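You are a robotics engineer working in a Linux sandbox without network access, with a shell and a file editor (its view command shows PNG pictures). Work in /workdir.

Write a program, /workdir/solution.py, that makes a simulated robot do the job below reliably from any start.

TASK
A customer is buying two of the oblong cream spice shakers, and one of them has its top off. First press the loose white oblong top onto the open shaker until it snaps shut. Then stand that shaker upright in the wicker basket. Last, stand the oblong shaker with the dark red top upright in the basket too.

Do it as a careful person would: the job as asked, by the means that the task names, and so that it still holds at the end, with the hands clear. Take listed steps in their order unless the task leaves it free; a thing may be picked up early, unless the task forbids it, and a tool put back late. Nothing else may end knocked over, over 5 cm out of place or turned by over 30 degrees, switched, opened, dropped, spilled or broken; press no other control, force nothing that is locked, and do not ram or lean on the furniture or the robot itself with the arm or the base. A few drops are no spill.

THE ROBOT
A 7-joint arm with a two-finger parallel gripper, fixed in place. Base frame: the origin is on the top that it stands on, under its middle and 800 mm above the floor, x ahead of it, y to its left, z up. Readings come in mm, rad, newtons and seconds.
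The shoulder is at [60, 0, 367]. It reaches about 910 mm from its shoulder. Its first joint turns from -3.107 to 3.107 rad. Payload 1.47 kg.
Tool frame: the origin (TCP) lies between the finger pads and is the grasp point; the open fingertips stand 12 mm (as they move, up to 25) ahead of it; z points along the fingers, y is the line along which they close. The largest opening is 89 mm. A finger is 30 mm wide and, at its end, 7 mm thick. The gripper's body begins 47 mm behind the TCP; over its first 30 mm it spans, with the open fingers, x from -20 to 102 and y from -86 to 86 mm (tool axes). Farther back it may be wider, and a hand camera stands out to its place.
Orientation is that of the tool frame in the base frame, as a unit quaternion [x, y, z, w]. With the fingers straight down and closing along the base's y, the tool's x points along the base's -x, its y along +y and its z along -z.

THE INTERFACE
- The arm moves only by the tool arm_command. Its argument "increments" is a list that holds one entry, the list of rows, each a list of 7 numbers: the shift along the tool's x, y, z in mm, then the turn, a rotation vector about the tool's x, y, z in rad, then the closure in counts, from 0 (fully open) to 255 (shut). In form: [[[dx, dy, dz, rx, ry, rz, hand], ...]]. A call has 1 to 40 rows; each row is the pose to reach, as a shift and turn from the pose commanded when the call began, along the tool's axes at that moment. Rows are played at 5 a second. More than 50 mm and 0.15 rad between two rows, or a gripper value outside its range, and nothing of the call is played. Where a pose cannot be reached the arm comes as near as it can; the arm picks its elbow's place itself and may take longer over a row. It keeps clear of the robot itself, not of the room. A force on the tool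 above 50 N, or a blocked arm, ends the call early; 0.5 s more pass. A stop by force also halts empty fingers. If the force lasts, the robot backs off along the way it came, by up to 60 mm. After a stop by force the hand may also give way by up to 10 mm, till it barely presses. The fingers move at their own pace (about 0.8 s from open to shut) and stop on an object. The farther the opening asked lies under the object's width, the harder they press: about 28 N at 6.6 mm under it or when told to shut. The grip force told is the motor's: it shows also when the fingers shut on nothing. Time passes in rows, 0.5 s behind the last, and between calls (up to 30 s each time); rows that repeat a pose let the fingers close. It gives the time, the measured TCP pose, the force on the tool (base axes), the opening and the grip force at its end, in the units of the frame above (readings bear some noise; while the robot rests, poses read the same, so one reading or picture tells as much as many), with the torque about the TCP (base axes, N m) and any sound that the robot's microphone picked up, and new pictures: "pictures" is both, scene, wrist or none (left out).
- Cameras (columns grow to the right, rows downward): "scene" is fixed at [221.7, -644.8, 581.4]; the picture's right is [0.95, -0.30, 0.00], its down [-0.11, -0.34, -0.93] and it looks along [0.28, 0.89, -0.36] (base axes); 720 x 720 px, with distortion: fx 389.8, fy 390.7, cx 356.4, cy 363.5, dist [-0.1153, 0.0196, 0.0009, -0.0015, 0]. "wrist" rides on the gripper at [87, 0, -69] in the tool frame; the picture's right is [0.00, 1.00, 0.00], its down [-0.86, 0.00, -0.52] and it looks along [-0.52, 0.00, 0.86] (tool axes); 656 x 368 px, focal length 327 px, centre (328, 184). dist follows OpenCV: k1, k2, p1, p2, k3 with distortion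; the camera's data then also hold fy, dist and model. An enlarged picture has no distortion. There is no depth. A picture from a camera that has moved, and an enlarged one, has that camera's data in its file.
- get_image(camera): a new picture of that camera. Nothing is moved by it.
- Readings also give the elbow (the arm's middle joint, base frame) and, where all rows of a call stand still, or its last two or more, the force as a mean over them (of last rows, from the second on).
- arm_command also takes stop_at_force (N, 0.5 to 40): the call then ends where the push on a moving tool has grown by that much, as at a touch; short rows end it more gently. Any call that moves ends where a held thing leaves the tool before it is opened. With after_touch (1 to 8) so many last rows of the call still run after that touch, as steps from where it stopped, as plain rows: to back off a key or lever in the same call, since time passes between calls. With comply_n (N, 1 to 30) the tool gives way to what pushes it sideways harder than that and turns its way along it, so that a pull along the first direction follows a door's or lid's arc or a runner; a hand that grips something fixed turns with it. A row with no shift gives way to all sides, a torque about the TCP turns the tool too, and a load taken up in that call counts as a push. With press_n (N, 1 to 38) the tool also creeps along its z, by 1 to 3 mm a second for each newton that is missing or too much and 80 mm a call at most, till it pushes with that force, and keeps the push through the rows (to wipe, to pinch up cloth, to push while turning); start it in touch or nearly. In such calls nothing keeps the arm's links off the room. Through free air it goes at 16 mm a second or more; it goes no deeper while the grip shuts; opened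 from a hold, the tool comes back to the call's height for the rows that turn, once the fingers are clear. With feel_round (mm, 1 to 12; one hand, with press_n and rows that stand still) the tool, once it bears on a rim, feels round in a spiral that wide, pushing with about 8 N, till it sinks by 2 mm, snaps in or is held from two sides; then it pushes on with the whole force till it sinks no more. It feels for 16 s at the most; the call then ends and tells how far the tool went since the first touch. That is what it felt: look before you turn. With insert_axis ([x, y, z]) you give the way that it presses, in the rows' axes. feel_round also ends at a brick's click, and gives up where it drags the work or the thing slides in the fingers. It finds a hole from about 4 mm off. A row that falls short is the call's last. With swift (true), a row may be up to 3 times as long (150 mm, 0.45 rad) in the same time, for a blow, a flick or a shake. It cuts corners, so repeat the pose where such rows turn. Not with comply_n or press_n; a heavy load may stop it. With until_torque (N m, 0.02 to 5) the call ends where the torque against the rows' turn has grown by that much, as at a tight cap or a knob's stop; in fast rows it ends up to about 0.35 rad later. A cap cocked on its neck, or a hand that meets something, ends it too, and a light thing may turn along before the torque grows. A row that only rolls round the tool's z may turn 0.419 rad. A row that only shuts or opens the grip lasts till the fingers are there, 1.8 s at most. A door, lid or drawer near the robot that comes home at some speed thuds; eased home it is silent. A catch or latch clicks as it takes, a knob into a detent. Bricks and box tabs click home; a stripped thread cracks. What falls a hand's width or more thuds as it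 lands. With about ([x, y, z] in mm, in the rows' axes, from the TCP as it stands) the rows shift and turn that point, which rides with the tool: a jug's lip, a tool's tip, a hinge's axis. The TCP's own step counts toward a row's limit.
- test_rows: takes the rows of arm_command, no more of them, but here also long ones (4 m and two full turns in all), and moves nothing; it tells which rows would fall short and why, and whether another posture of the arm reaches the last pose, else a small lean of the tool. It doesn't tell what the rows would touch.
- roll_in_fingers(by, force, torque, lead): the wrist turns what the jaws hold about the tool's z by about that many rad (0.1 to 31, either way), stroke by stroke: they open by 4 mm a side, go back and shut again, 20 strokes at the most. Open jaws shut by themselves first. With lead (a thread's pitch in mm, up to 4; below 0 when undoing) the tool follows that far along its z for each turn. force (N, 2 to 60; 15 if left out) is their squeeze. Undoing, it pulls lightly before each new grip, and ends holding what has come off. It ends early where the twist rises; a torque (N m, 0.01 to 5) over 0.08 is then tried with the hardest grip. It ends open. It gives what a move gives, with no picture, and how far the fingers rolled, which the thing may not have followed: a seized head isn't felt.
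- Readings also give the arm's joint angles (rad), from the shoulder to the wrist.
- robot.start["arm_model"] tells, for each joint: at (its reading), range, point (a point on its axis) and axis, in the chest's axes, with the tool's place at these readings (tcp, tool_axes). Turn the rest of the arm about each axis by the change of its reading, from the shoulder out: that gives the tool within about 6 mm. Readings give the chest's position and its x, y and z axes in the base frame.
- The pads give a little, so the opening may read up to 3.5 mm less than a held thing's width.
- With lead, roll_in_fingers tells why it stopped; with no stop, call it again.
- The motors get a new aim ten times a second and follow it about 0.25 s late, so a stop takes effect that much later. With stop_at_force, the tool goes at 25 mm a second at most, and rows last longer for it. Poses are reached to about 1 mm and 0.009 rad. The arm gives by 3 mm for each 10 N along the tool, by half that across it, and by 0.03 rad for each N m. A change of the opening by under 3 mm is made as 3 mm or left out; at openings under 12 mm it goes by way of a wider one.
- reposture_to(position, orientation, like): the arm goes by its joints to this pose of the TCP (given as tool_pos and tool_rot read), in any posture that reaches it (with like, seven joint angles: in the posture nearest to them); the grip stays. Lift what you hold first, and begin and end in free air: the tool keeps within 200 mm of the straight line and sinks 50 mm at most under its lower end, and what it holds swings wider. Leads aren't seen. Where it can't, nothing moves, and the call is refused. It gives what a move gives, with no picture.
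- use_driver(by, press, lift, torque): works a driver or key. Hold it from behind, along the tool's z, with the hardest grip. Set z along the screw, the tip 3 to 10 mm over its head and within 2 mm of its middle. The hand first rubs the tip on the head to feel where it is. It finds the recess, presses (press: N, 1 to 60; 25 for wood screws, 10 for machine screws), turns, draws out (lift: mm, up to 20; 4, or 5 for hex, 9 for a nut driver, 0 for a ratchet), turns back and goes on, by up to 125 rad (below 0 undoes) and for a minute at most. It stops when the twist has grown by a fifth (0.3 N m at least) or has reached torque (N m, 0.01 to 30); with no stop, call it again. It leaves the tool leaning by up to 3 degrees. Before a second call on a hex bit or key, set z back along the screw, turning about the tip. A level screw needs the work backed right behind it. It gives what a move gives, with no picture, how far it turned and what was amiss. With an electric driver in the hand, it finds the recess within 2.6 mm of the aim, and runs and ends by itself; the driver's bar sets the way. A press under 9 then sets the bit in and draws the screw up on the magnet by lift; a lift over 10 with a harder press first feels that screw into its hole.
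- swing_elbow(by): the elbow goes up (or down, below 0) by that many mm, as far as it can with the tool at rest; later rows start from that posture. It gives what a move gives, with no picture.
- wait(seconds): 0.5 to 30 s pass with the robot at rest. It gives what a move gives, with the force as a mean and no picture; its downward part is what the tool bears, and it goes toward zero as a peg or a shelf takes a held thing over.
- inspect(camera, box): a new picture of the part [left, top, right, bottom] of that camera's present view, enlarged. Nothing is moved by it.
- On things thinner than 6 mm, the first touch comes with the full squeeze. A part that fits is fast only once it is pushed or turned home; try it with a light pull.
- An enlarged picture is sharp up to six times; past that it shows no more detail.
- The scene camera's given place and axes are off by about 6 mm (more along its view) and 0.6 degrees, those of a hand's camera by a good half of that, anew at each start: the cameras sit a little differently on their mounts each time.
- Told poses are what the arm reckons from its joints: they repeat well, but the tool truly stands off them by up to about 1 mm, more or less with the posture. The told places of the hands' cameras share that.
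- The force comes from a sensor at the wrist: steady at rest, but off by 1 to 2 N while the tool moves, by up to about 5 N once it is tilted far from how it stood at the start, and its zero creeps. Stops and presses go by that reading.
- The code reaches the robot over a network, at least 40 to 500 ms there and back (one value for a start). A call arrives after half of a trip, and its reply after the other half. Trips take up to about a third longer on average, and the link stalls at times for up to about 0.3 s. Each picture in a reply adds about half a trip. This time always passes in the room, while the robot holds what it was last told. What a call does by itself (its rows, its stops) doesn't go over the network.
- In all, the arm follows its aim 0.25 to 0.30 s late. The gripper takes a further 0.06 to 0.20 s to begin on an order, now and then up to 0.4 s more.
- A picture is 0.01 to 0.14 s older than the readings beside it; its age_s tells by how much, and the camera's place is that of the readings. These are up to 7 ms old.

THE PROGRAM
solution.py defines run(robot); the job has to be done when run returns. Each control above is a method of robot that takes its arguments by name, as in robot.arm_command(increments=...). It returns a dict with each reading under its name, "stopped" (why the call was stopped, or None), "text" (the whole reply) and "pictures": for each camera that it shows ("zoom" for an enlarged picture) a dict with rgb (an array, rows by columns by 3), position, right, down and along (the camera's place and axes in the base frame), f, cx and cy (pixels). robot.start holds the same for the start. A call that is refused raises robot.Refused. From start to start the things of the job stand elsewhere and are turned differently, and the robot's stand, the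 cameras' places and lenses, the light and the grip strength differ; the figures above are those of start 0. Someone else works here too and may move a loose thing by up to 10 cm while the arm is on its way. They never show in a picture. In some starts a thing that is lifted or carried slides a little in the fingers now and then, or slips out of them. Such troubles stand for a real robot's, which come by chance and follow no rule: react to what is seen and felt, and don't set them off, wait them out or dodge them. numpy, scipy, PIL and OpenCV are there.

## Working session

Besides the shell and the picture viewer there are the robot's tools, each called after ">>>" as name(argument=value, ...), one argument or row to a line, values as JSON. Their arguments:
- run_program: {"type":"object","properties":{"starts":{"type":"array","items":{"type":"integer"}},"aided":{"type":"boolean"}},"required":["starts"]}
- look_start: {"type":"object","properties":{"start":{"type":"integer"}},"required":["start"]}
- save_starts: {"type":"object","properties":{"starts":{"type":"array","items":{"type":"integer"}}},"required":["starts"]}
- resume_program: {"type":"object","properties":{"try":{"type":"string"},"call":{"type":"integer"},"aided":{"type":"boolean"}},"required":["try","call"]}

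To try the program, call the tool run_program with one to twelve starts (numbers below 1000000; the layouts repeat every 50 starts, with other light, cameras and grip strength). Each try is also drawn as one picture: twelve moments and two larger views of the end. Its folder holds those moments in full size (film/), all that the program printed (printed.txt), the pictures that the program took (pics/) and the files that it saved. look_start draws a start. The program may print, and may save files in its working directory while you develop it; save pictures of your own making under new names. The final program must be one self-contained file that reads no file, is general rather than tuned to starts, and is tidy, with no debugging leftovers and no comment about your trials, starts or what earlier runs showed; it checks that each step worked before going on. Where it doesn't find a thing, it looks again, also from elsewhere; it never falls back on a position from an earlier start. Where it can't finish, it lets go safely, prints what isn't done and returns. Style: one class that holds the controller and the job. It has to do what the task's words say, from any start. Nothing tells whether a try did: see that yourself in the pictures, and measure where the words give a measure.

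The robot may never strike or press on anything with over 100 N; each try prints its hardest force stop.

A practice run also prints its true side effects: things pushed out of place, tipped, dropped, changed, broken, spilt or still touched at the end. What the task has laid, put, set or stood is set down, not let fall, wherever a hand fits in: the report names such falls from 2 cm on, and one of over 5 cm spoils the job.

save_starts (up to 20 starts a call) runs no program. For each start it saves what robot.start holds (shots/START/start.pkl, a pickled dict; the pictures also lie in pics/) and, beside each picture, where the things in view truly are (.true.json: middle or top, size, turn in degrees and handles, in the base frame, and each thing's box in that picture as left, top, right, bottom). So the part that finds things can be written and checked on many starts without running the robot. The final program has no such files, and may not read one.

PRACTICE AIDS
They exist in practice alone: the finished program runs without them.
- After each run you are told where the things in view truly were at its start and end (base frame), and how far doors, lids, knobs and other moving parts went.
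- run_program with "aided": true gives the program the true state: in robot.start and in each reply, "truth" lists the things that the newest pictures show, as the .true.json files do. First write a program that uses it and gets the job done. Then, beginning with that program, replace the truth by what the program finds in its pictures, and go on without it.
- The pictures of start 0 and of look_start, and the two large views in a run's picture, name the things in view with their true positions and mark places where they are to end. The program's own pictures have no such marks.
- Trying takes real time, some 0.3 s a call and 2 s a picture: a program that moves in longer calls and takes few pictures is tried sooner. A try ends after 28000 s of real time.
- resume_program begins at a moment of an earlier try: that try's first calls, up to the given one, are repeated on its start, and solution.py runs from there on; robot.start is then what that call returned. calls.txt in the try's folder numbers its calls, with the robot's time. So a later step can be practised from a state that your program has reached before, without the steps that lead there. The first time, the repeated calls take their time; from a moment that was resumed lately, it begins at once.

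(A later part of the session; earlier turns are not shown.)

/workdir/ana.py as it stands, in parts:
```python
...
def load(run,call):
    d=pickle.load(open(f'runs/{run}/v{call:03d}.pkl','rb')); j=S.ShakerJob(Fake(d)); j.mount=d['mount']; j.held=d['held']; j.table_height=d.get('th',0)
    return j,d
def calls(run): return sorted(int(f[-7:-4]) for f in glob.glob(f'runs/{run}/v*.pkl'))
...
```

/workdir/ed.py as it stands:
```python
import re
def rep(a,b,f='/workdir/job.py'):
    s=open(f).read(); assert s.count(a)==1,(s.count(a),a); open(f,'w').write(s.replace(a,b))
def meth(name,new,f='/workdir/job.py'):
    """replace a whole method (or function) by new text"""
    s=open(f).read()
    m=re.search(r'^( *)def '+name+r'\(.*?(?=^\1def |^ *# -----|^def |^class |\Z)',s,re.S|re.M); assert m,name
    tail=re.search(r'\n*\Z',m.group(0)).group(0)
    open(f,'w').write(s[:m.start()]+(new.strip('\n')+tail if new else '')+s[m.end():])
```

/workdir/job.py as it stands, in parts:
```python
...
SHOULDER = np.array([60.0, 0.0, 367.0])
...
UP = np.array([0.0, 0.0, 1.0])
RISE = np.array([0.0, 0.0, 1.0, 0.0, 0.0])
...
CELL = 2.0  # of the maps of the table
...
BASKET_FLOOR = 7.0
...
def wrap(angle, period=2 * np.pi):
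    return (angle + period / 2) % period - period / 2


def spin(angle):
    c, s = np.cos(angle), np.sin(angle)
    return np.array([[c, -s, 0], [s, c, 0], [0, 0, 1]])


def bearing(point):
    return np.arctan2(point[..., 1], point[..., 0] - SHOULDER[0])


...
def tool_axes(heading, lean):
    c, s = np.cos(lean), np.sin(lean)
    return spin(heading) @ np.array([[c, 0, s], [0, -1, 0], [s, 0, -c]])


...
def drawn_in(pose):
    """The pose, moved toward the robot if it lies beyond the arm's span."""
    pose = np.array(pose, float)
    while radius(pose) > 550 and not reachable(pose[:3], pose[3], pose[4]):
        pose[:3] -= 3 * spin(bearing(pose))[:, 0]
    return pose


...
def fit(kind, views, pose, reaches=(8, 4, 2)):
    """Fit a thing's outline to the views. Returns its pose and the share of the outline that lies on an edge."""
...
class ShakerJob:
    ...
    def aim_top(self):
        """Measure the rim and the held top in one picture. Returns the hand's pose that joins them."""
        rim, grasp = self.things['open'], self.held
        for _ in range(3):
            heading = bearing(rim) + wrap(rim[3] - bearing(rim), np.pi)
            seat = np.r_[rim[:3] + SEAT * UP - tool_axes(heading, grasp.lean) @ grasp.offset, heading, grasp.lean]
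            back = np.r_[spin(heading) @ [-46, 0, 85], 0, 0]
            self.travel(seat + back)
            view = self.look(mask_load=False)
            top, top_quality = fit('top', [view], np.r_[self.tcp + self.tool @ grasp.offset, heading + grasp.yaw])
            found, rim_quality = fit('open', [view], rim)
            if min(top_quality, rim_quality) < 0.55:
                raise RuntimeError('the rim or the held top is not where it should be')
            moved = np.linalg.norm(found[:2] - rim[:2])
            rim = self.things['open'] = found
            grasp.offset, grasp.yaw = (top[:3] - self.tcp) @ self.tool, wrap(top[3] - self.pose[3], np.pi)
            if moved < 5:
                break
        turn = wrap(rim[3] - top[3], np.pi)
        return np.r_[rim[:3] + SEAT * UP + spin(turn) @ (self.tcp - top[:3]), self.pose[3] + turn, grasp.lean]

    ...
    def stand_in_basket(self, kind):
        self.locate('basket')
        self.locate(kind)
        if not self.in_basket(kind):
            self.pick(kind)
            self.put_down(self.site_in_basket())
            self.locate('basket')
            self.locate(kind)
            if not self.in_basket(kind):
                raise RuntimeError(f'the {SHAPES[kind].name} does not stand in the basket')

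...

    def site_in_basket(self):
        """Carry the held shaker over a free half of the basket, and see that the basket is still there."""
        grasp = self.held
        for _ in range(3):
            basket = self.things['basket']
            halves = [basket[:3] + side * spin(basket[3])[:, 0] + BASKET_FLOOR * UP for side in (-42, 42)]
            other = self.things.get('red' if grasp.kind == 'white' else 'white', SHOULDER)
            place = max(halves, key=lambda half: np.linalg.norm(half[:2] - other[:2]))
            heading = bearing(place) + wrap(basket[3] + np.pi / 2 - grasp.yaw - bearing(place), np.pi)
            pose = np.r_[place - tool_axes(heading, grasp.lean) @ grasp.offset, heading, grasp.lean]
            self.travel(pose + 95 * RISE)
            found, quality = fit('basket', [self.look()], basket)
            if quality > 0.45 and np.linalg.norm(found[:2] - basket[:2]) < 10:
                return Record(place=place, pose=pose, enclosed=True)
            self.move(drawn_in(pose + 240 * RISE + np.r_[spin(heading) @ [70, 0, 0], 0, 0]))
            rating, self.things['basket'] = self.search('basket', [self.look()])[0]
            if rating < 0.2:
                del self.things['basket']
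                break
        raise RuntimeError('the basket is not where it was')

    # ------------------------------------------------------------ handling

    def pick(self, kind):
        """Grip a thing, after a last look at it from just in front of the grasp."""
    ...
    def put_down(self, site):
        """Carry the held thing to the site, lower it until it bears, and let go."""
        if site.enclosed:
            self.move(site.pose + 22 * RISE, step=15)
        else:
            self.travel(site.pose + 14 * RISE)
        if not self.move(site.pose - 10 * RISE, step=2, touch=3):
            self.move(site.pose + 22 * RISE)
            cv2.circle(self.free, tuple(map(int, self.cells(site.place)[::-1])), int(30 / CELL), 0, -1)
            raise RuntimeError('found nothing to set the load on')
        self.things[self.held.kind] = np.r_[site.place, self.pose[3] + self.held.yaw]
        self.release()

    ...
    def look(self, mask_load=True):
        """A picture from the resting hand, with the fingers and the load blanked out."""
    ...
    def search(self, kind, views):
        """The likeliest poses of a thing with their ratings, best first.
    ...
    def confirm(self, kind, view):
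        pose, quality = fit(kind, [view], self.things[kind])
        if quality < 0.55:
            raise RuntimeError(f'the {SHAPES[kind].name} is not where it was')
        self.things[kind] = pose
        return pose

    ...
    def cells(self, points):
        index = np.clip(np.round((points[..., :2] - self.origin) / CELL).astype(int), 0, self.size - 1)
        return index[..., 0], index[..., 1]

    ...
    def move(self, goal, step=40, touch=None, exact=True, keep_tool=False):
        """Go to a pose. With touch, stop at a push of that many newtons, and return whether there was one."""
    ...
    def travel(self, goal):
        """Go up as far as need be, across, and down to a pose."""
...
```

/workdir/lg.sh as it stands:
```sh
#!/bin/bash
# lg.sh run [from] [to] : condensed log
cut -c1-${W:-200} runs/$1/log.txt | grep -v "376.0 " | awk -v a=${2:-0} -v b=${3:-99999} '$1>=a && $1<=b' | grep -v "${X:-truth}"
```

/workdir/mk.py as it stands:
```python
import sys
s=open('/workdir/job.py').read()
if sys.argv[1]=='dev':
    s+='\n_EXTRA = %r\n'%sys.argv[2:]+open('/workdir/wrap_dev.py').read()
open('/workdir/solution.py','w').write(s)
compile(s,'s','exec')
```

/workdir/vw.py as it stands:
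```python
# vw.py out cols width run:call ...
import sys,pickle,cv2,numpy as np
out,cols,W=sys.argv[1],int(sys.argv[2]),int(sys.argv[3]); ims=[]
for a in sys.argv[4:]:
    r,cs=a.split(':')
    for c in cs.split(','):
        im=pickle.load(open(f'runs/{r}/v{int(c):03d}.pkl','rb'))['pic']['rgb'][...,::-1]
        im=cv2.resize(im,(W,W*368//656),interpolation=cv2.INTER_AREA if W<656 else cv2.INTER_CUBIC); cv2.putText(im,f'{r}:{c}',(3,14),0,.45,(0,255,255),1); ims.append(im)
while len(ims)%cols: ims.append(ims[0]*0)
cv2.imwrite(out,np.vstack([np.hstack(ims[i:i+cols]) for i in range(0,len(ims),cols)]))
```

```bash
cd /workdir && X=zzz ./lg.sh 016_start28 84 84 | grep "fit\|truth"; X=zzz W=150 ./lg.sh 016_start24 150 170 | grep "fit\|truth\|travel"; python3 vw.py view/a.png 2 656 016_start28:84,129 016_start24:156,161 016_start30:155,126
```

```text
  84  143.1         truth SH=[758.0, -79.0, 30.0] 105.0deg; BK=[534.0, -51.0, 41.0] -162.0deg; TOP=[746.0, -34.0, 144.0] 105.0deg
  84  143.1       fit top [746.0 -35.7 136.8 -1.31] -> [745.5 -35.5 136.8 -1.32] -75.5deg q=0.44
  84  143.1       fit open [757.6 -79.4 0.00 -1.31] -> [757.0 -79.7 0.00 -1.31] -75.3deg q=0.99
 151  257.0     travel [551.4 -36.9 172.1 1.30 0.00]
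 154  263.7       truth SH=[632.0, -59.0, 37.0] -105.0deg; BK=[594.0, -47.0, 41.0] 166.0deg; RED=[551.0, -35.0, 160.0] -106.0deg; TOP=[632.0, -59.0, 6
 154  263.7     fit basket [592.4 -47.7 0.00 2.87] -> [594.6 -35.8 0.00 3.22] 184.6deg q=0.61
 156  266.6       truth SH=[632.0, -59.0, 37.0] -105.0deg; BK=[594.0, -47.0, 41.0] 166.0deg; RED=[570.0, 31.0, 305.0] -106.0deg; TOP=[632.0, -59.0, 66
 156  266.6     fit basket [589.2 -46.8 0.00 2.62] -> [591.9 -48.3 0.00 2.88] 164.7deg q=0.80
 156  266.6     fit basket [871.2 -300.8 0.00 1.92] -> [875.3 -305.1 0.00 1.91] 109.6deg q=0.39
 156  266.6     fit basket [955.2 -220.8 0.00 1.92] -> [960.4 -222.3 0.00 1.87] 107.1deg q=0.71
 156  266.6     fit basket [727.2 -358.8 0.00 2.09] -> [723.2 -362.1 0.00 2.01] 115.4deg q=0.45
 156  266.6     fit basket [795.2 -198.8 0.00 0.35] -> [788.3 -200.1 0.00 0.26] 14.9deg q=0.39
 156  266.6     travel [550.8 -37.9 172.1 1.30 0.00]
 159  272.2       truth SH=[632.0, -59.0, 37.0] -105.0deg; BK=[594.0, -47.0, 41.0] 166.0deg; RED=[551.0, -37.0, 160.0] -105.0deg; TOP=[632.0, -59.0, 6
 159  272.2     fit basket [591.9 -48.3 0.00 2.88] -> [594.6 -35.8 0.00 3.21] 184.0deg q=0.58
 161  274.9       truth SH=[632.0, -59.0, 37.0] -105.0deg; BK=[594.0, -47.0, 41.0] 166.0deg; RED=[569.0, 31.0, 305.0] -105.0deg; TOP=[632.0, -59.0, 66
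 161  274.9     fit basket [593.2 -44.8 0.00 2.62] -> [591.9 -48.3 0.00 2.88] 165.0deg q=0.81
 161  274.9     fit basket [873.2 -298.8 0.00 1.92] -> [871.1 -299.7 0.00 1.72] 98.6deg q=0.43
 161  274.9     fit basket [949.2 -214.8 0.00 1.75] -> [960.1 -226.7 0.00 1.95] 111.9deg q=0.72
 161  274.9     fit basket [725.2 -356.8 0.00 2.09] -> [722.3 -361.6 0.00 2.03] 116.5deg q=0.45
 161  274.9     fit basket [793.2 -200.8 0.00 0.35] -> [785.8 -199.9 0.00 0.25] 14.5deg q=0.37
 161  274.9     travel [550.8 -38.2 172.1 1.31 0.00]
 164  279.8       truth SH=[632.0, -59.0, 37.0] -105.0deg; BK=[594.0, -47.0, 41.0] 166.0deg; RED=[551.0, -38.0, 160.0] -105.0deg; TOP=[632.0, -59.0, 6
 164  279.8     fit basket [591.9 -48.3 0.00 2.88] -> [593.5 -47.5 0.00 2.86] 163.7deg q=0.63
 170  290.8     travel [553.4 -44.8 295.9 -0.09 0.55]
```

View /workdir/view/a.png

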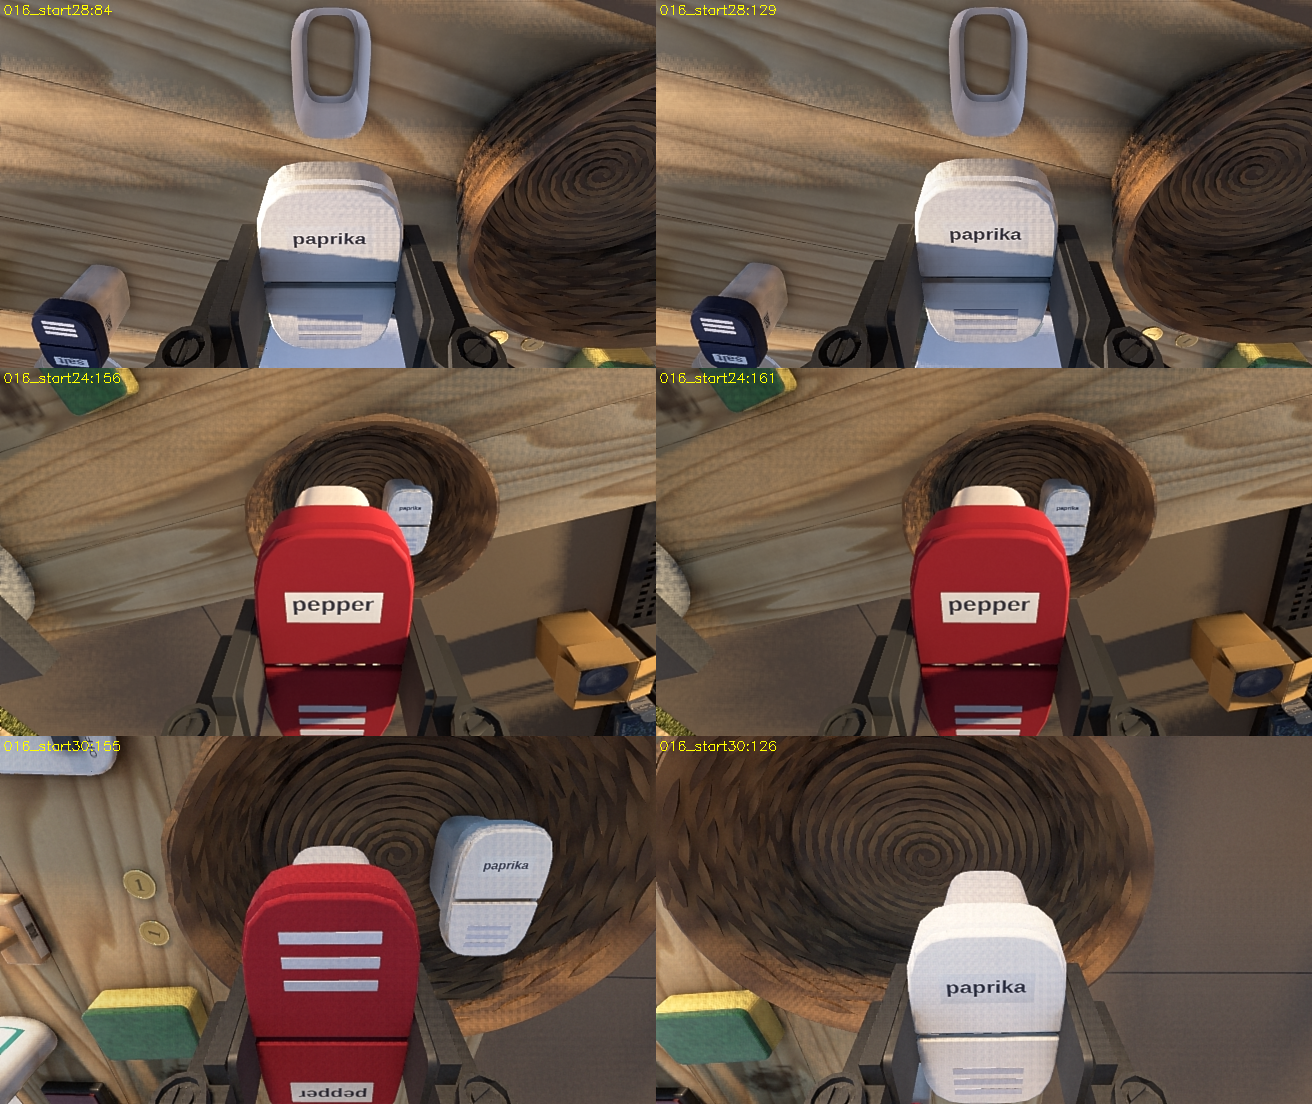

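```bash
cd /workdir && cat > bk.py <<'EOF'
from ana import *
rng=np.random.default_rng(0)
for run in sorted(glob.glob('runs/01[56]_*')):
    run=run[5:]
    for c in calls(run):
        j,d=load(run,c)
        if not(j.held and j.held.kind in('white','red') and j.tcp[2]<200): continue
        v=j.look(); t=[t for t in d['truth'] if t['name']=='wicker basket'][0]; p=np.r_[t['centre'][:2],0,np.radians(t['yaw'])]
        out=[]
        for R in ((3,2),(2,)):
            f,q=S.fit('basket',[v],p+[-2,-1,0,.02],R); bad=[]
            for k in range(12):
                a=rng.uniform(0,6.28); r=rng.uniform(25,100); g,qq=S.fit('basket',[v],p+[r*np.cos(a),r*np.sin(a),0,rng.normal()*.1],R); bad.append(qq)
            out.append('q %.2f d %.1f | moved max %.2f med %.2f'%(q,np.linalg.norm((f-p)[:2]),max(bad),np.median(bad)))
        print(run,c,*out,sep='   ')
EOF
python3 bk.py
```

```text
015_start22   137   q 0.64 d 2.5 | moved max 0.43 med 0.29   q 0.67 d 2.5 | moved max 0.41 med 0.27
015_start22   165   q 0.81 d 0.6 | moved max 0.31 med 0.20   q 0.81 d 0.6 | moved max 0.38 med 0.20
015_start6   124   q 0.83 d 1.9 | moved max 0.37 med 0.25   q 0.80 d 1.9 | moved max 0.29 med 0.21
015_start6   154   q 0.86 d 0.6 | moved max 0.48 med 0.27   q 0.83 d 0.5 | moved max 0.40 med 0.22
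016_start1   123   q 0.68 d 3.0 | moved max 0.34 med 0.23   q 0.70 d 3.2 | moved max 0.46 med 0.19
016_start1   153   q 0.81 d 1.5 | moved max 0.30 med 0.23   q 0.83 d 1.5 | moved max 0.39 med 0.22
016_start13   121   q 0.79 d 2.9 | moved max 0.47 med 0.27   q 0.78 d 2.7 | moved max 0.50 med 0.26
016_start13   149   q 0.84 d 1.2 | moved max 0.39 med 0.22   q 0.84 d 1.2 | moved max 0.35 med 0.22
016_start24   123   q 0.77 d 2.0 | moved max 0.41 med 0.22   q 0.78 d 2.0 | moved max 0.35 med 0.23
016_start24   154   q 0.67 d 0.8 | moved max 0.35 med 0.23   q 0.66 d 0.9 | moved max 0.39 med 0.22
016_start24   159   q 0.63 d 0.7 | moved max 0.32 med 0.25   q 0.66 d 0.8 | moved max 0.40 med 0.20
016_start24   164   q 0.66 d 0.6 | moved max 0.33 med 0.26   q 0.67 d 0.8 | moved max 0.39 med 0.19
016_start27   125   q 0.75 d 3.2 | moved max 0.36 med 0.25   q 0.75 d 3.1 | moved max 0.34 med 0.21
016_start27   155   q 0.69 d 1.9 | moved max 0.39 med 0.22   q 0.71 d 1.9 | moved max 0.40 med 0.26
016_start30   126   q 0.60 d 3.2 | moved max 0.37 med 0.22   q 0.60 d 3.2 | moved max 0.24 med 0.16
016_start30   155   q 0.61 d 2.6 | moved max 0.56 med 0.23   q 0.56 d 1.2 | moved max 0.34 med 0.21
```

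```bash
cd /workdir && python3 - <<'EOF'
from ed import *
meth('site_in_basket','''
    def site_in_basket(self):
        """Carry the held shaker over a free half of the basket, and see that the basket is still there."""
        site = self.free_half()
        self.travel(site.pose + 95 * RISE)
        if fit('basket', [self.look()], self.things['basket'], (2,))[1] < 0.47:
            self.move(drawn_in(site.pose + 240 * RISE + np.r_[spin(site.pose[3]) @ [70, 0, 0], 0, 0]), step=25)
            rating, self.things['basket'] = self.search('basket', [self.look()])[0]
            if rating < 0.2:
                raise RuntimeError('the basket is not where it was')
            site = self.free_half()
            self.travel(site.pose + 95 * RISE)
        return site

    def free_half(self):
        """The site for the held shaker: crosswise in the basket's half that lies farther from the other shaker."""
        grasp, basket = self.held, self.things['basket']
        halves = [basket[:3] + side * spin(basket[3])[:, 0] + BASKET_FLOOR * UP for side in (-42, 42)]
        other = self.things.get('red' if grasp.kind == 'white' else 'white', SHOULDER)
        place = max(halves, key=lambda half: np.linalg.norm(half[:2] - other[:2]))
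        heading = bearing(place) + wrap(basket[3] + np.pi / 2 - grasp.yaw - bearing(place), np.pi)
        pose = np.r_[place - tool_axes(heading, grasp.lean) @ grasp.offset, heading, grasp.lean]
        return Record(place=place, pose=pose, enclosed=True)
''')
rep("""        if site.enclosed:
            self.move(site.pose + 22 * RISE, step=15)
        else:
            self.travel(site.pose + 14 * RISE)
        if not self.move(site.pose - 10 * RISE, step=2, touch=3):
            self.move(site.pose + 22 * RISE)
            cv2.circle(self.free, tuple(map(int, self.cells(site.place)[::-1])), int(30 / CELL), 0, -1)
            raise RuntimeError('found nothing to set the load on')
""","""        if not site.enclosed:
            self.travel(site.pose + 14 * RISE)
        above = self.pose
        blocked = site.enclosed and self.move(site.pose + 14 * RISE, step=5, touch=4)
        if blocked or not self.move(site.pose - 10 * RISE, step=2, touch=3):
            self.move(above, step=15)
            cv2.circle(self.free, tuple(map(int, self.cells(site.place)[::-1])), int(30 / CELL), 0, -1)
            raise RuntimeError('found no floor to set the load on')
""")
rep("""            top, top_quality = fit('top', [view], np.r_[self.tcp + self.tool @ grasp.offset, heading + grasp.yaw])
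            found, rim_quality = fit('open', [view], rim)
            if min(top_quality, rim_quality) < 0.55:
                raise RuntimeError('the rim or the held top is not where it should be')
            moved = np.linalg.norm(found[:2] - rim[:2])
            rim = self.things['open'] = found
            grasp.offset, grasp.yaw = (top[:3] - self.tcp) @ self.tool, wrap(top[3] - self.pose[3], np.pi)
            if moved < 5:
                break
""","""            expected, rim = rim, self.confirm('open', view)
            top = np.r_[self.tcp + self.tool @ grasp.offset, self.pose[3] + grasp.yaw]
            found, quality = fit('top', [view], top)
            if quality > 0.6:
                top = found
                grasp.offset, grasp.yaw = (top[:3] - self.tcp) @ self.tool, wrap(top[3] - self.pose[3], np.pi)
            if np.linalg.norm(rim[:2] - expected[:2]) < 5:
                break
""")
EOF
python3 mk.py dev
```

```text
(no output)
```

>>> run_program(
  starts=[28,50,52,54,55,57,58,59],
  aided=true,
)

```text
start 28: the program ran to its end; ended at 281 s after 169 calls; force stops 0; side effects: none; picture: runs/017_start28/film.png
truly, at the start (base frame, mm): paprika-labeled shaker middle [772.0, -80.0, 30.0], turned 108.0 degrees; wicker basket middle [534.0, -51.0, 41.0], turned -162.0 degrees; pepper-labeled shaker middle [270.0, 20.0, 30.0], turned -90.0 degrees; pepper-labeled shaker flap middle [270.0, -4.0, 65.0], turned to -0.0 degrees (shut 0.0, open 120.0); pepper-labeled shaker top middle [270.0, 20.0, 59.0], turned -90.0 degrees; coin middle [455.0, 160.0, 1.0], turned -20.0 degrees; coin middle [500.0, 160.0, 1.0], turned -90.0 degrees; scale power switch middle [598.0, 164.0, 22.0], slid to 0.0 (shut 0.0, open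 8.0); sponge middle [360.0, 180.0, 16.0]; rubber stamp middle [460.0, 270.0, 39.0], turned 0.0 degrees
truly, at the end (base frame, mm): paprika-labeled shaker middle [573.0, -38.0, 37.0], turned 107.0 degrees; wicker basket middle [534.0, -51.0, 41.0], turned -162.0 degrees; pepper-labeled shaker middle [493.0, -62.0, 37.0], turned 107.0 degrees; pepper-labeled shaker flap middle [486.0, -39.0, 72.0], turned to -0.0 degrees (shut 0.0, open 120.0); pepper-labeled shaker top middle [493.0, -62.0, 66.0], turned 107.0 degrees; paprika-labeled shaker flap middle [568.0, -20.0, 72.0], turned to -0.0 degrees (shut 0.0, open 120.0); paprika-labeled shaker top middle [573.0, -38.0, 66.0], turned 107.0 degrees; coin middle [455.0, 160.0, 1.0], turned -20.0 degrees; coin middle [500.0, 160.0, 1.0], turned -90.0 degrees; sponge middle [360.0, 180.0, 16.0]; scale power switch middle [598.0, 164.0, 22.0], slid to 0.0 (shut 0.0, open 8.0); rubber stamp middle [460.0, 270.0, 39.0], turned 0.0 degrees; kitchen scale middle [665.0, 250.0, 9.0], turned 0.0 degrees; spray bottle middle [320.0, 350.0, 135.0], turned -80.0 degrees
truly, parts that move: pepper-labeled shaker flap turns from 0 (shut) to 120 (open) degrees: -0 at the start, -0 to -0 on the way, -0 at the end; scale power switch slides from 0 (shut) to 8 (open) mm: 0 at the start, 0 to 0 on the way, 0 at the end; paprika-labeled shaker flap turns from 0 (shut) to 120 (open) degrees: -0 at the start, -0 to -0 on the way, -0 at the end; salt-labeled shaker flap turns from 0 (shut) to 120 (open) degrees: -0 at the start, -0 to -0 on the way, -0 at the end; kitchen scale tare button slides from 0 (shut) to 2 (open) mm: -0 at the start, -0 to -0 on the way, -0 at the end; cash box key turns from 0 (shut) to 90 (open) degrees: 0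 at the start, 0 to 0 on the way, 0 at the end; dial turns from 0 (shut) to 355 (open) degrees: 0 at the start, 0 to 0 on the way, 0 at the end; cash box lid turns from 0 (shut) to 105 (open) degrees: -0 at the start, -0 to -0 on the way, -0 at the end
Done.
calls 169 time 280.9

start 50: the program ran to its end; ended at 298 s after 167 calls; force stops 0; side effects: none; picture: runs/017_start50/film.png
truly, at the start (base frame, mm): paprika-labeled shaker middle [819.0, 143.0, 30.0], turned -41.0 degrees; wicker basket middle [459.0, -37.0, 41.0], turned 90.0 degrees; pepper-labeled shaker middle [270.0, 20.0, 30.0], turned -90.0 degrees; pepper-labeled shaker flap middle [270.0, -4.0, 65.0], turned to -0.0 degrees (shut 0.0, open 120.0); pepper-labeled shaker top middle [270.0, 20.0, 59.0], turned -90.0 degrees; coin middle [455.0, 160.0, 1.0], turned -20.0 degrees; coin middle [500.0, 160.0, 1.0], turned -90.0 degrees; sponge middle [360.0, 180.0, 16.0]; scale power switch middle [598.0, 164.0, 22.0], slid to 0.0 (shut 0.0, open 8.0); spray bottle trigger middle [314.0, 386.0, 225.0], turned to -0.0 degrees (shut 0.0, open 20.0); rubber stamp middle [460.0, 270.0, 39.0], turned 0.0 degrees; spray bottle middle [320.0, 350.0, 135.0], turned -80.0 degrees; kitchen scale tare button middle [720.0, 164.0, 19.0], slid to -0.0 (shut 0.0, open 2.0)
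truly, at the end (base frame, mm): paprika-labeled shaker middle [457.0, -79.0, 37.0], turned -1.0 degrees; wicker basket middle [459.0, -37.0, 41.0], turned 90.0 degrees; pepper-labeled shaker middle [458.0, 5.0, 37.0], turned 179.0 degrees; pepper-labeled shaker flap middle [434.0, 5.0, 72.0], turned to -0.0 degrees (shut 0.0, open 120.0); pepper-labeled shaker top middle [458.0, 5.0, 66.0], turned 179.0 degrees; paprika-labeled shaker top middle [457.0, -79.0, 66.0], turned -1.0 degrees; paprika-labeled shaker flap middle [476.0, -79.0, 72.0], turned to -0.0 degrees (shut 0.0, open 120.0); coin middle [455.0, 160.0, 1.0], turned -20.0 degrees; sponge middle [360.0, 180.0, 16.0]; coin middle [500.0, 160.0, 1.0], turned -90.0 degrees; scale power switch middle [598.0, 164.0, 22.0], slid to 0.0 (shut 0.0, open 8.0); rubber stamp middle [460.0, 270.0, 39.0], turned 0.0 degrees; spray bottle middle [320.0, 350.0, 135.0], turned -80.0 degrees; kitchen scale tare button middle [720.0, 164.0, 19.0], slid to -0.0 (shut 0.0, open 2.0); marker cap middle [449.0, 339.0, 10.0], turned 8.0 degrees; spray bottle trigger middle [314.0, 386.0, 225.0], turned to -0.0 degrees (shut 0.0, open 20.0)
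truly, parts that move: pepper-labeled shaker flap turns from 0 (shut) to 120 (open) degrees: -0 at the start, -0 to -0 on the way, -0 at the end; scale power switch slides from 0 (shut) to 8 (open) mm: 0 at the start, 0 to 0 on the way, 0 at the end; spray bottle trigger turns from 0 (shut) to 20 (open) degrees: -0 at the start, -0 to -0 on the way, -0 at the end; kitchen scale tare button slides from 0 (shut) to 2 (open) mm: -0 at the start, -0 to -0 on the way, -0 at the end; paprika-labeled shaker flap turns from 0 (shut) to 120 (open) degrees: -0 at the start, -0 to -0 on the way, -0 at the end; salt-labeled shaker flap turns from 0 (shut) to 120 (open) degrees: -0 at the start, -0 to -0 on the way, -0 at the end; cash box key turns from 0 (shut) to 90 (open) degrees: 0 at the start, 0 to 0 on the way, 0 at the end; dial turns from 0 (shut) to 355 (open) degrees: 0 at the start, 0 to 0 on the way, 0 at the end
Done.
calls 167 time 297.9

start 52: the program ran to its end; ended at 350 s after 199 calls; force stops 0; side effects: none; picture: runs/017_start52/film.png
truly, at the start (base frame, mm): paprika-labeled shaker middle [743.0, -3.0, 30.0], turned 135.0 degrees; wicker basket middle [499.0, -27.0, 41.0], turned 16.0 degrees; pepper-labeled shaker middle [270.0, 20.0, 30.0], turned -90.0 degrees; spray bottle middle [320.0, 350.0, 135.0], turned -80.0 degrees; rubber stamp middle [460.0, 270.0, 39.0], turned 0.0 degrees; sponge middle [360.0, 180.0, 16.0]; marker cap middle [449.0, 339.0, 10.0], turned 8.0 degrees; coin middle [455.0, 160.0, 1.0], turned -20.0 degrees; coin middle [500.0, 160.0, 1.0], turned -90.0 degrees; marker pen middle [442.0, 390.0, 9.0], turned 8.0 degrees; pepper-labeled shaker top middle [270.0, 20.0, 59.0], turned -90.0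 degrees; scale power switch middle [598.0, 164.0, 22.0], slid to 0.0 (shut 0.0, open 8.0); pepper-labeled shaker flap middle [270.0, -4.0, 65.0], turned to -0.0 degrees (shut 0.0, open 120.0); ink pad middle [190.0, 310.0, 7.0], turned -90.0 degrees; kitchen scale middle [665.0, 250.0, 9.0], turned 0.0 degrees; paper bag middle [250.0, 570.0, 98.0]
truly, at the end (base frame, mm): paprika-labeled shaker middle [538.0, -14.0, 37.0], turned 108.0 degrees; wicker basket middle [499.0, -27.0, 41.0], turned 16.0 degrees; pepper-labeled shaker middle [457.0, -40.0, 37.0], turned 107.0 degrees; pepper-labeled shaker flap middle [450.0, -17.0, 72.0], turned to -0.0 degrees (shut 0.0, open 120.0); pepper-labeled shaker top middle [457.0, -40.0, 66.0], turned 107.0 degrees; paprika-labeled shaker flap middle [543.0, -32.0, 72.0], turned to -0.0 degrees (shut 0.0, open 120.0); paprika-labeled shaker top middle [538.0, -14.0, 66.0], turned -73.0 degrees; coin middle [455.0, 160.0, 1.0], turned -20.0 degrees; sponge middle [360.0, 180.0, 16.0]; coin middle [500.0, 160.0, 1.0], turned -90.0 degrees; scale power switch middle [598.0, 164.0, 22.0], slid to 0.0 (shut 0.0, open 8.0); rubber stamp middle [460.0, 270.0, 39.0], turned 0.0 degrees; spray bottle middle [320.0, 350.0, 135.0], turned -80.0 degrees; marker cap middle [449.0, 339.0, 10.0], turned 8.0 degrees; kitchen scale middle [665.0, 250.0, 9.0], turned 0.0 degrees
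truly, parts that move: scale power switch slides from 0 (shut) to 8 (open) mm: 0 at the start, 0 to 0 on the way, 0 at the end; pepper-labeled shaker flap turns from 0 (shut) to 120 (open) degrees: -0 at the start, -0 to -0 on the way, -0 at the end; paprika-labeled shaker flap turns from 0 (shut) to 120 (open) degrees: -0 at the start, -0 to -0 on the way, -0 at the end; salt-labeled shaker flap turns from 0 (shut) to 120 (open) degrees: -0 at the start, -0 to -0 on the way, -0 at the end; kitchen scale tare button slides from 0 (shut) to 2 (open) mm: -0 at the start, -0 to -0 on the way, -0 at the end; cash box key turns from 0 (shut) to 90 (open) degrees: 0 at the start, 0 to 0 on the way, 0 at the end; dial turns from 0 (shut) to 355 (open) degrees: 0 at the start, 0 to 0 on the way, 0 at the end; cash box lid turns from 0 (shut) to 105 (open) degrees: -0 at the start, -0 to -0 on the way, -0 at the end
Trouble: the open shaker is not where it was
Done.
calls 199 time 349.9

start 54: the program ran to its end; ended at 272 s after 167 calls; force stops 0; side effects: none; picture: runs/017_start54/film.png
truly, at the start (base frame, mm): paprika-labeled shaker middle [803.0, -84.0, 30.0], turned 67.0 degrees; wicker basket middle [500.0, 0.0, 41.0], turned 0.0 degrees; pepper-labeled shaker middle [270.0, 20.0, 30.0], turned -90.0 degrees; spray bottle trigger middle [314.0, 386.0, 225.0], turned to -0.0 degrees (shut 0.0, open 20.0); spray bottle middle [320.0, 350.0, 135.0], turned -80.0 degrees; rubber stamp middle [460.0, 270.0, 39.0], turned 0.0 degrees; sponge middle [360.0, 180.0, 16.0]; coin middle [455.0, 160.0, 1.0], turned -20.0 degrees; marker cap middle [449.0, 339.0, 10.0], turned 8.0 degrees; pepper-labeled shaker top middle [270.0, 20.0,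 59.0], turned -90.0 degrees; coin middle [500.0, 160.0, 1.0], turned -90.0 degrees; pepper-labeled shaker flap middle [270.0, -4.0, 65.0], turned to -0.0 degrees (shut 0.0, open 120.0); marker pen middle [442.0, 390.0, 9.0], turned 8.0 degrees; scale power switch middle [598.0, 164.0, 22.0], slid to 0.0 (shut 0.0, open 8.0); ink pad middle [190.0, 310.0, 7.0], turned -90.0 degrees; kitchen scale middle [665.0, 250.0, 9.0], turned 0.0 degrees
truly, at the end (base frame, mm): paprika-labeled shaker middle [540.0, -1.0, 37.0], turned 88.0 degrees; wicker basket middle [500.0, 0.0, 41.0], turned 0.0 degrees; pepper-labeled shaker middle [456.0, 1.0, 37.0], turned -91.0 degrees; pepper-labeled shaker flap middle [456.0, -23.0, 72.0], turned to -0.0 degrees (shut 0.0, open 120.0); pepper-labeled shaker top middle [456.0, 1.0, 66.0], turned -91.0 degrees; paprika-labeled shaker flap middle [540.0, -20.0, 72.0], turned to -0.0 degrees (shut 0.0, open 120.0); paprika-labeled shaker top middle [540.0, -1.0, 66.0], turned -91.0 degrees; coin middle [455.0, 160.0, 1.0], turned -20.0 degrees; sponge middle [360.0, 180.0, 16.0]; coin middle [500.0, 160.0, 1.0], turned -90.0 degrees; scale power switch middle [598.0, 164.0, 22.0], slid to 0.0 (shut 0.0, open 8.0); rubber stamp middle [460.0, 270.0, 39.0], turned 0.0 degrees; spray bottle middle [320.0, 350.0, 135.0], turned -80.0 degrees; marker cap middle [449.0, 339.0, 10.0], turned 8.0 degrees; kitchen scale tare button middle [720.0, 164.0, 19.0], slid to -0.0 (shut 0.0, open 2.0); spray bottle trigger middle [314.0, 386.0, 225.0], turned to -0.0 degrees (shut 0.0, open 20.0)
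truly, parts that move: spray bottle trigger turns from 0 (shut) to 20 (open) degrees: -0 at the start, -0 to -0 on the way, -0 at the end; pepper-labeled shaker flap turns from 0 (shut) to 120 (open) degrees: -0 at the start, -0 to -0 on the way, -0 at the end; scale power switch slides from 0 (shut) to 8 (open) mm: 0 at the start, 0 to 0 on the way, 0 at the end; paprika-labeled shaker flap turns from 0 (shut) to 120 (open) degrees: -0 at the start, -0 to -0 on the way, -0 at the end; salt-labeled shaker flap turns from 0 (shut) to 120 (open) degrees: -0 at the start, -0 to -0 on the way, -0 at the end; kitchen scale tare button slides from 0 (shut) to 2 (open) mm: -0 at the start, -0 to -0 on the way, -0 at the end; cash box key turns from 0 (shut) to 90 (open) degrees: 0 at the start, 0 to 0 on the way, 0 at the end; dial turns from 0 (shut) to 355 (open) degrees: 0 at the start, 0 to 0 on the way, 0 at the end
Done.
calls 167 time 271.8

start 55: the program ran to its end; ended at 319 s after 178 calls; force stops 0; side effects: none; picture: runs/017_start55/film.png
truly, at the start (base frame, mm): paprika-labeled shaker middle [836.0, 182.0, 30.0], turned 50.0 degrees; wicker basket middle [455.0, -14.0, 41.0], turned -9.0 degrees; pepper-labeled shaker middle [270.0, 20.0, 30.0], turned -90.0 degrees; coin middle [455.0, 160.0, 1.0], turned -20.0 degrees; coin middle [500.0, 160.0, 1.0], turned -90.0 degrees; scale power switch middle [598.0, 164.0, 22.0], slid to 0.0 (shut 0.0, open 8.0); pepper-labeled shaker top middle [270.0, 20.0, 59.0], turned -90.0 degrees; pepper-labeled shaker flap middle [270.0, -4.0, 65.0], turned to -0.0 degrees (shut 0.0, open 120.0); sponge middle [360.0, 180.0, 16.0]; rubber stamp middle [460.0, 270.0, 39.0], turned 0.0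 degrees; spray bottle trigger middle [314.0, 386.0, 225.0], turned to -0.0 degrees (shut 0.0, open 20.0); spray bottle middle [320.0, 350.0, 135.0], turned -80.0 degrees; kitchen scale tare button middle [720.0, 164.0, 19.0], slid to -0.0 (shut 0.0, open 2.0); kitchen scale middle [665.0, 250.0, 9.0], turned 0.0 degrees; marker cap middle [449.0, 339.0, 10.0], turned 8.0 degrees; marker pen middle [442.0, 390.0, 9.0], turned 8.0 degrees
truly, at the end (base frame, mm): paprika-labeled shaker middle [495.0, -21.0, 37.0], turned 82.0 degrees; wicker basket middle [455.0, -14.0, 41.0], turned -9.0 degrees; pepper-labeled shaker middle [412.0, -10.0, 37.0], turned -98.0 degrees; pepper-labeled shaker flap middle [409.0, -33.0, 72.0], turned to -0.0 degrees (shut 0.0, open 120.0); pepper-labeled shaker top middle [412.0, -10.0, 66.0], turned -98.0 degrees; paprika-labeled shaker flap middle [497.0, -2.0, 72.0], turned to -0.0 degrees (shut 0.0, open 120.0); paprika-labeled shaker top middle [495.0, -21.0, 66.0], turned 82.0 degrees; sponge middle [360.0, 180.0, 16.0]; coin middle [455.0, 160.0, 1.0], turned -20.0 degrees; coin middle [500.0, 160.0, 1.0], turned -90.0 degrees; rubber stamp middle [460.0, 270.0, 39.0], turned 0.0 degrees; spray bottle middle [320.0, 350.0, 135.0], turned -80.0 degrees; spray bottle trigger middle [314.0, 386.0, 225.0], turned to -0.0 degrees (shut 0.0, open 20.0); marker cap middle [449.0, 339.0, 10.0], turned 8.0 degrees; kitchen scale middle [665.0, 250.0, 9.0], turned 0.0 degrees; ink pad middle [190.0, 310.0, 7.0], turned -90.0 degrees
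truly, parts that move: scale power switch slides from 0 (shut) to 8 (open) mm: 0 at the start, 0 to 0 on the way, 0 at the end; pepper-labeled shaker flap turns from 0 (shut) to 120 (open) degrees: -0 at the start, -0 to -0 on the way, -0 at the end; spray bottle trigger turns from 0 (shut) to 20 (open) degrees: -0 at the start, -0 to -0 on the way, -0 at the end; kitchen scale tare button slides from 0 (shut) to 2 (open) mm: -0 at the start, -0 to -0 on the way, -0 at the end; paprika-labeled shaker flap turns from 0 (shut) to 120 (open) degrees: -0 at the start, -0 to -0 on the way, -0 at the end; salt-labeled shaker flap turns from 0 (shut) to 120 (open) degrees: -0 at the start, -0 to -0 on the way, -0 at the end; cash box key turns from 0 (shut) to 90 (open) degrees: 0 at the start, 0 to 0 on the way, 0 at the end; dial turns from 0 (shut) to 355 (open) degrees: 0 at the start, 0 to 0 on the way, 0 at the end
Trouble: the arm was stopped: stopped in row 2: the arm was blocked (arm near the robot's body); the commanded pose is now the measured one
Done.
calls 178 time 318.5

start 57: the program ran to its end; ended at 290 s after 166 calls; force stops 0; side effects: none; picture: runs/017_start57/film.png
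truly, at the start (base frame, mm): paprika-labeled shaker middle [907.0, -152.0, 30.0], turned -99.0 degrees; wicker basket middle [570.0, -195.0, 41.0], turned 101.0 degrees; pepper-labeled shaker middle [220.0, -130.0, 30.0], turned -90.0 degrees; spray bottle trigger middle [264.0, 236.0, 225.0], turned to -0.0 degrees (shut 0.0, open 20.0); spray bottle middle [270.0, 200.0, 135.0], turned -80.0 degrees; rubber stamp middle [410.0, 120.0, 39.0], turned 0.0 degrees; marker cap middle [399.0, 189.0, 10.0], turned 8.0 degrees; marker pen middle [392.0, 240.0, 9.0], turned 8.0 degrees; sponge middle [310.0, 30.0, 16.0]; coin middle [405.0, 10.0, 1.0], turned -20.0 degrees; cash box key middle [580.0, 307.0, 37.0], turned to 0.0 degrees (shut 0.0, open 90.0); coin middle [450.0, 10.0, 1.0], turned -90.0 degrees; scale power switch middle [548.0, 14.0, 22.0], slid to 0.0 (shut 0.0, open 8.0); cash box lid middle [580.0, 397.0, 76.0], turned to -0.0 degrees (shut 0.0, open 105.0); paper bag middle [200.0, 420.0, 98.0]; kitchen scale middle [615.0, 100.0, 9.0], turned 0.0 degrees
truly, at the end (base frame, mm): paprika-labeled shaker middle [578.0, -237.0, 37.0], turned -167.0 degrees; wicker basket middle [570.0, -195.0, 41.0], turned 101.0 degrees; pepper-labeled shaker middle [560.0, -155.0, 37.0], turned 12.0 degrees; pepper-labeled shaker top middle [560.0, -155.0, 66.0], turned 12.0 degrees; pepper-labeled shaker flap middle [584.0, -150.0, 72.0], turned to -0.0 degrees (shut 0.0, open 120.0); paprika-labeled shaker top middle [578.0, -237.0, 66.0], turned 13.0 degrees; paprika-labeled shaker flap middle [596.0, -233.0, 72.0], turned to -0.0 degrees (shut 0.0, open 120.0); scale power switch middle [548.0, 14.0, 22.0], slid to 0.0 (shut 0.0, open 8.0); coin middle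 [450.0, 10.0, 1.0], turned -90.0 degrees; coin middle [405.0, 10.0, 1.0], turned -20.0 degrees; kitchen scale tare button middle [670.0, 14.0, 19.0], slid to -0.0 (shut 0.0, open 2.0); kitchen scale middle [615.0, 100.0, 9.0], turned 0.0 degrees; sponge middle [310.0, 30.0, 16.0]; rubber stamp middle [410.0, 120.0, 39.0], turned 0.0 degrees; marker cap middle [399.0, 189.0, 10.0], turned 8.0 degrees; salt-labeled shaker flap middle [866.0, 20.0, 65.0], turned to -0.0 degrees (shut 0.0, open 120.0)
truly, parts that move: spray bottle trigger turns from 0 (shut) to 20 (open) degrees: -0 at the start, -0 to -0 on the way, -0 at the end; cash box key turns from 0 (shut) to 90 (open) degrees: 0 at the start, 0 to 0 on the way, 0 at the end; scale power switch slides from 0 (shut) to 8 (open) mm: 0 at the start, 0 to 0 on the way, 0 at the end; cash box lid turns from 0 (shut) to 105 (open) degrees: -0 at the start, -0 to -0 on the way, -0 at the end; pepper-labeled shaker flap turns from 0 (shut) to 120 (open) degrees: -0 at the start, -0 to -0 on the way, -0 at the end; kitchen scale tare button slides from 0 (shut) to 2 (open) mm: -0 at the start, -0 to -0 on the way, -0 at the end; paprika-labeled shaker flap turns from 0 (shut) to 120 (open) degrees: -0 at the start, -0 to -0 on the way, -0 at the end; salt-labeled shaker flap turns from 0 (shut) to 120 (open) degrees: -0 at the start, -0 to -0 on the way, -0 at the end
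Done.
calls 166 time 290.4

start 58: the program ran to its end; ended at 284 s after 147 calls; force stops 0; side effects: none; picture: runs/017_start58/film.png
truly, at the start (base frame, mm): paprika-labeled shaker middle [672.0, -71.0, 30.0], turned -167.0 degrees; wicker basket middle [510.0, -51.0, 41.0], turned 89.0 degrees; pepper-labeled shaker middle [270.0, 20.0, 30.0], turned -90.0 degrees; pepper-labeled shaker flap middle [270.0, -4.0, 65.0], turned to -0.0 degrees (shut 0.0, open 120.0); pepper-labeled shaker top middle [270.0, 20.0, 59.0], turned -90.0 degrees; coin middle [455.0, 160.0, 1.0], turned -20.0 degrees; coin middle [500.0, 160.0, 1.0], turned -90.0 degrees; scale power switch middle [598.0, 164.0, 22.0], slid to 0.0 (shut 0.0, open 8.0); sponge middle [360.0, 180.0, 16.0]; rubber stamp middle [460.0, 270.0, 39.0], turned 0.0 degrees
truly, at the end (base frame, mm): paprika-labeled shaker middle [508.0, -94.0, 37.0], turned 179.0 degrees; wicker basket middle [510.0, -51.0, 41.0], turned 89.0 degrees; pepper-labeled shaker middle [511.0, -9.0, 37.0], turned 180.0 degrees; pepper-labeled shaker flap middle [487.0, -9.0, 72.0], turned to -0.0 degrees (shut 0.0, open 120.0); pepper-labeled shaker top middle [511.0, -9.0, 66.0], turned 180.0 degrees; paprika-labeled shaker flap middle [490.0, -94.0, 72.0], turned to -0.0 degrees (shut 0.0, open 120.0); paprika-labeled shaker top middle [508.0, -94.0, 66.0], turned 179.0 degrees; coin middle [455.0, 160.0, 1.0], turned -20.0 degrees; coin middle [500.0, 160.0, 1.0], turned -90.0 degrees; scale power switch middle [598.0, 164.0, 22.0], slid to 0.0 (shut 0.0, open 8.0); sponge middle [360.0, 180.0, 16.0]; rubber stamp middle [460.0, 270.0, 39.0], turned 0.0 degrees; kitchen scale middle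 [665.0, 250.0, 9.0], turned 0.0 degrees; spray bottle middle [320.0, 350.0, 135.0], turned -80.0 degrees; spray bottle trigger middle [314.0, 386.0, 225.0], turned to -0.0 degrees (shut 0.0, open 20.0)
truly, parts that move: pepper-labeled shaker flap turns from 0 (shut) to 120 (open) degrees: -0 at the start, -0 to -0 on the way, -0 at the end; scale power switch slides from 0 (shut) to 8 (open) mm: 0 at the start, 0 to 0 on the way, 0 at the end; spray bottle trigger turns from 0 (shut) to 20 (open) degrees: -0 at the start, -0 to -0 on the way, -0 at the end; paprika-labeled shaker flap turns from 0 (shut) to 120 (open) degrees: -0 at the start, -0 to -0 on the way, -0 at the end; salt-labeled shaker flap turns from 0 (shut) to 120 (open) degrees: -0 at the start, -0 to -0 on the way, -0 at the end; kitchen scale tare button slides from 0 (shut) to 2 (open) mm: -0 at the start, -0 to -0 on the way, -0 at the end; cash box key turns from 0 (shut) to 90 (open) degrees: 0 at the start, 0 to 0 on the way, 0 at the end; dial turns from 0 (shut) to 355 (open) degrees: 0 at the start, 0 to 0 on the way, 0 at the end
Done.
calls 147 time 283.7

start 59: the program ran to its end; ended at 347 s after 202 calls; force stops 0; side effects: none; picture: runs/017_start59/film.png
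truly, at the start (base frame, mm): paprika-labeled shaker middle [770.0, -130.0, 30.0], turned -165.0 degrees; wicker basket middle [500.0, 0.0, 41.0], turned 0.0 degrees; pepper-labeled shaker middle [270.0, 20.0, 30.0], turned -90.0 degrees; pepper-labeled shaker flap middle [270.0, -4.0, 65.0], turned to -0.0 degrees (shut 0.0, open 120.0); pepper-labeled shaker top middle [270.0, 20.0, 59.0], turned -90.0 degrees
truly, at the end (base frame, mm): paprika-labeled shaker middle [541.0, 1.0, 37.0], turned 90.0 degrees; wicker basket middle [500.0, 0.0, 41.0], turned 0.0 degrees; pepper-labeled shaker middle [456.0, -1.0, 37.0], turned 91.0 degrees; pepper-labeled shaker flap middle [456.0, 23.0, 72.0], turned to -0.0 degrees (shut 0.0, open 120.0); pepper-labeled shaker top middle [456.0, -1.0, 66.0], turned 91.0 degrees; paprika-labeled shaker flap middle [541.0, 19.0, 72.0], turned to -0.0 degrees (shut 0.0, open 120.0); paprika-labeled shaker top middle [541.0, 1.0, 66.0], turned 91.0 degrees; coin middle [455.0, 160.0, 1.0], turned -20.0 degrees; sponge middle [360.0, 180.0, 16.0]; coin middle [500.0, 160.0, 1.0], turned -90.0 degrees; scale power switch middle [598.0, 164.0, 22.0], slid to 0.0 (shut 0.0, open 8.0); rubber stamp middle [460.0, 270.0, 39.0], turned 0.0 degrees; spray bottle middle [320.0, 350.0, 135.0], turned -80.0 degrees; kitchen scale tare button middle [720.0, 164.0, 19.0], slid to -0.0 (shut 0.0, open 2.0); spray bottle trigger middle [314.0, 386.0, 225.0], turned to -0.0 degrees (shut 0.0, open 20.0); kitchen scale middle [665.0, 250.0, 9.0], turned 0.0 degrees
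truly, parts that move: pepper-labeled shaker flap turns from 0 (shut) to 120 (open) degrees: -0 at the start, -0 to -0 on the way, -0 at the end; scale power switch slides from 0 (shut) to 8 (open) mm: 0 at the start, 0 to 0 on the way, 0 at the end; spray bottle trigger turns from 0 (shut) to 20 (open) degrees: -0 at the start, -0 to -0 on the way, -0 at the end; paprika-labeled shaker flap turns from 0 (shut) to 120 (open) degrees: -0 at the start, -0 to -0 on the way, -0 at the end; salt-labeled shaker flap turns from 0 (shut) to 120 (open) degrees: -0 at the start, -0 to -0 on the way, -0 at the end; kitchen scale tare button slides from 0 (shut) to 2 (open) mm: -0 at the start, -0 to -0 on the way, -0 at the end; cash box key turns from 0 (shut) to 90 (open) degrees: 0 at the start, 0 to 0 on the way, 0 at the end; dial turns from 0 (shut) to 355 (open) degrees: 0 at the start, 0 to 0 on the way, 0 at the end
Trouble: missed the open shaker
Done.
calls 202 time 346.8
```

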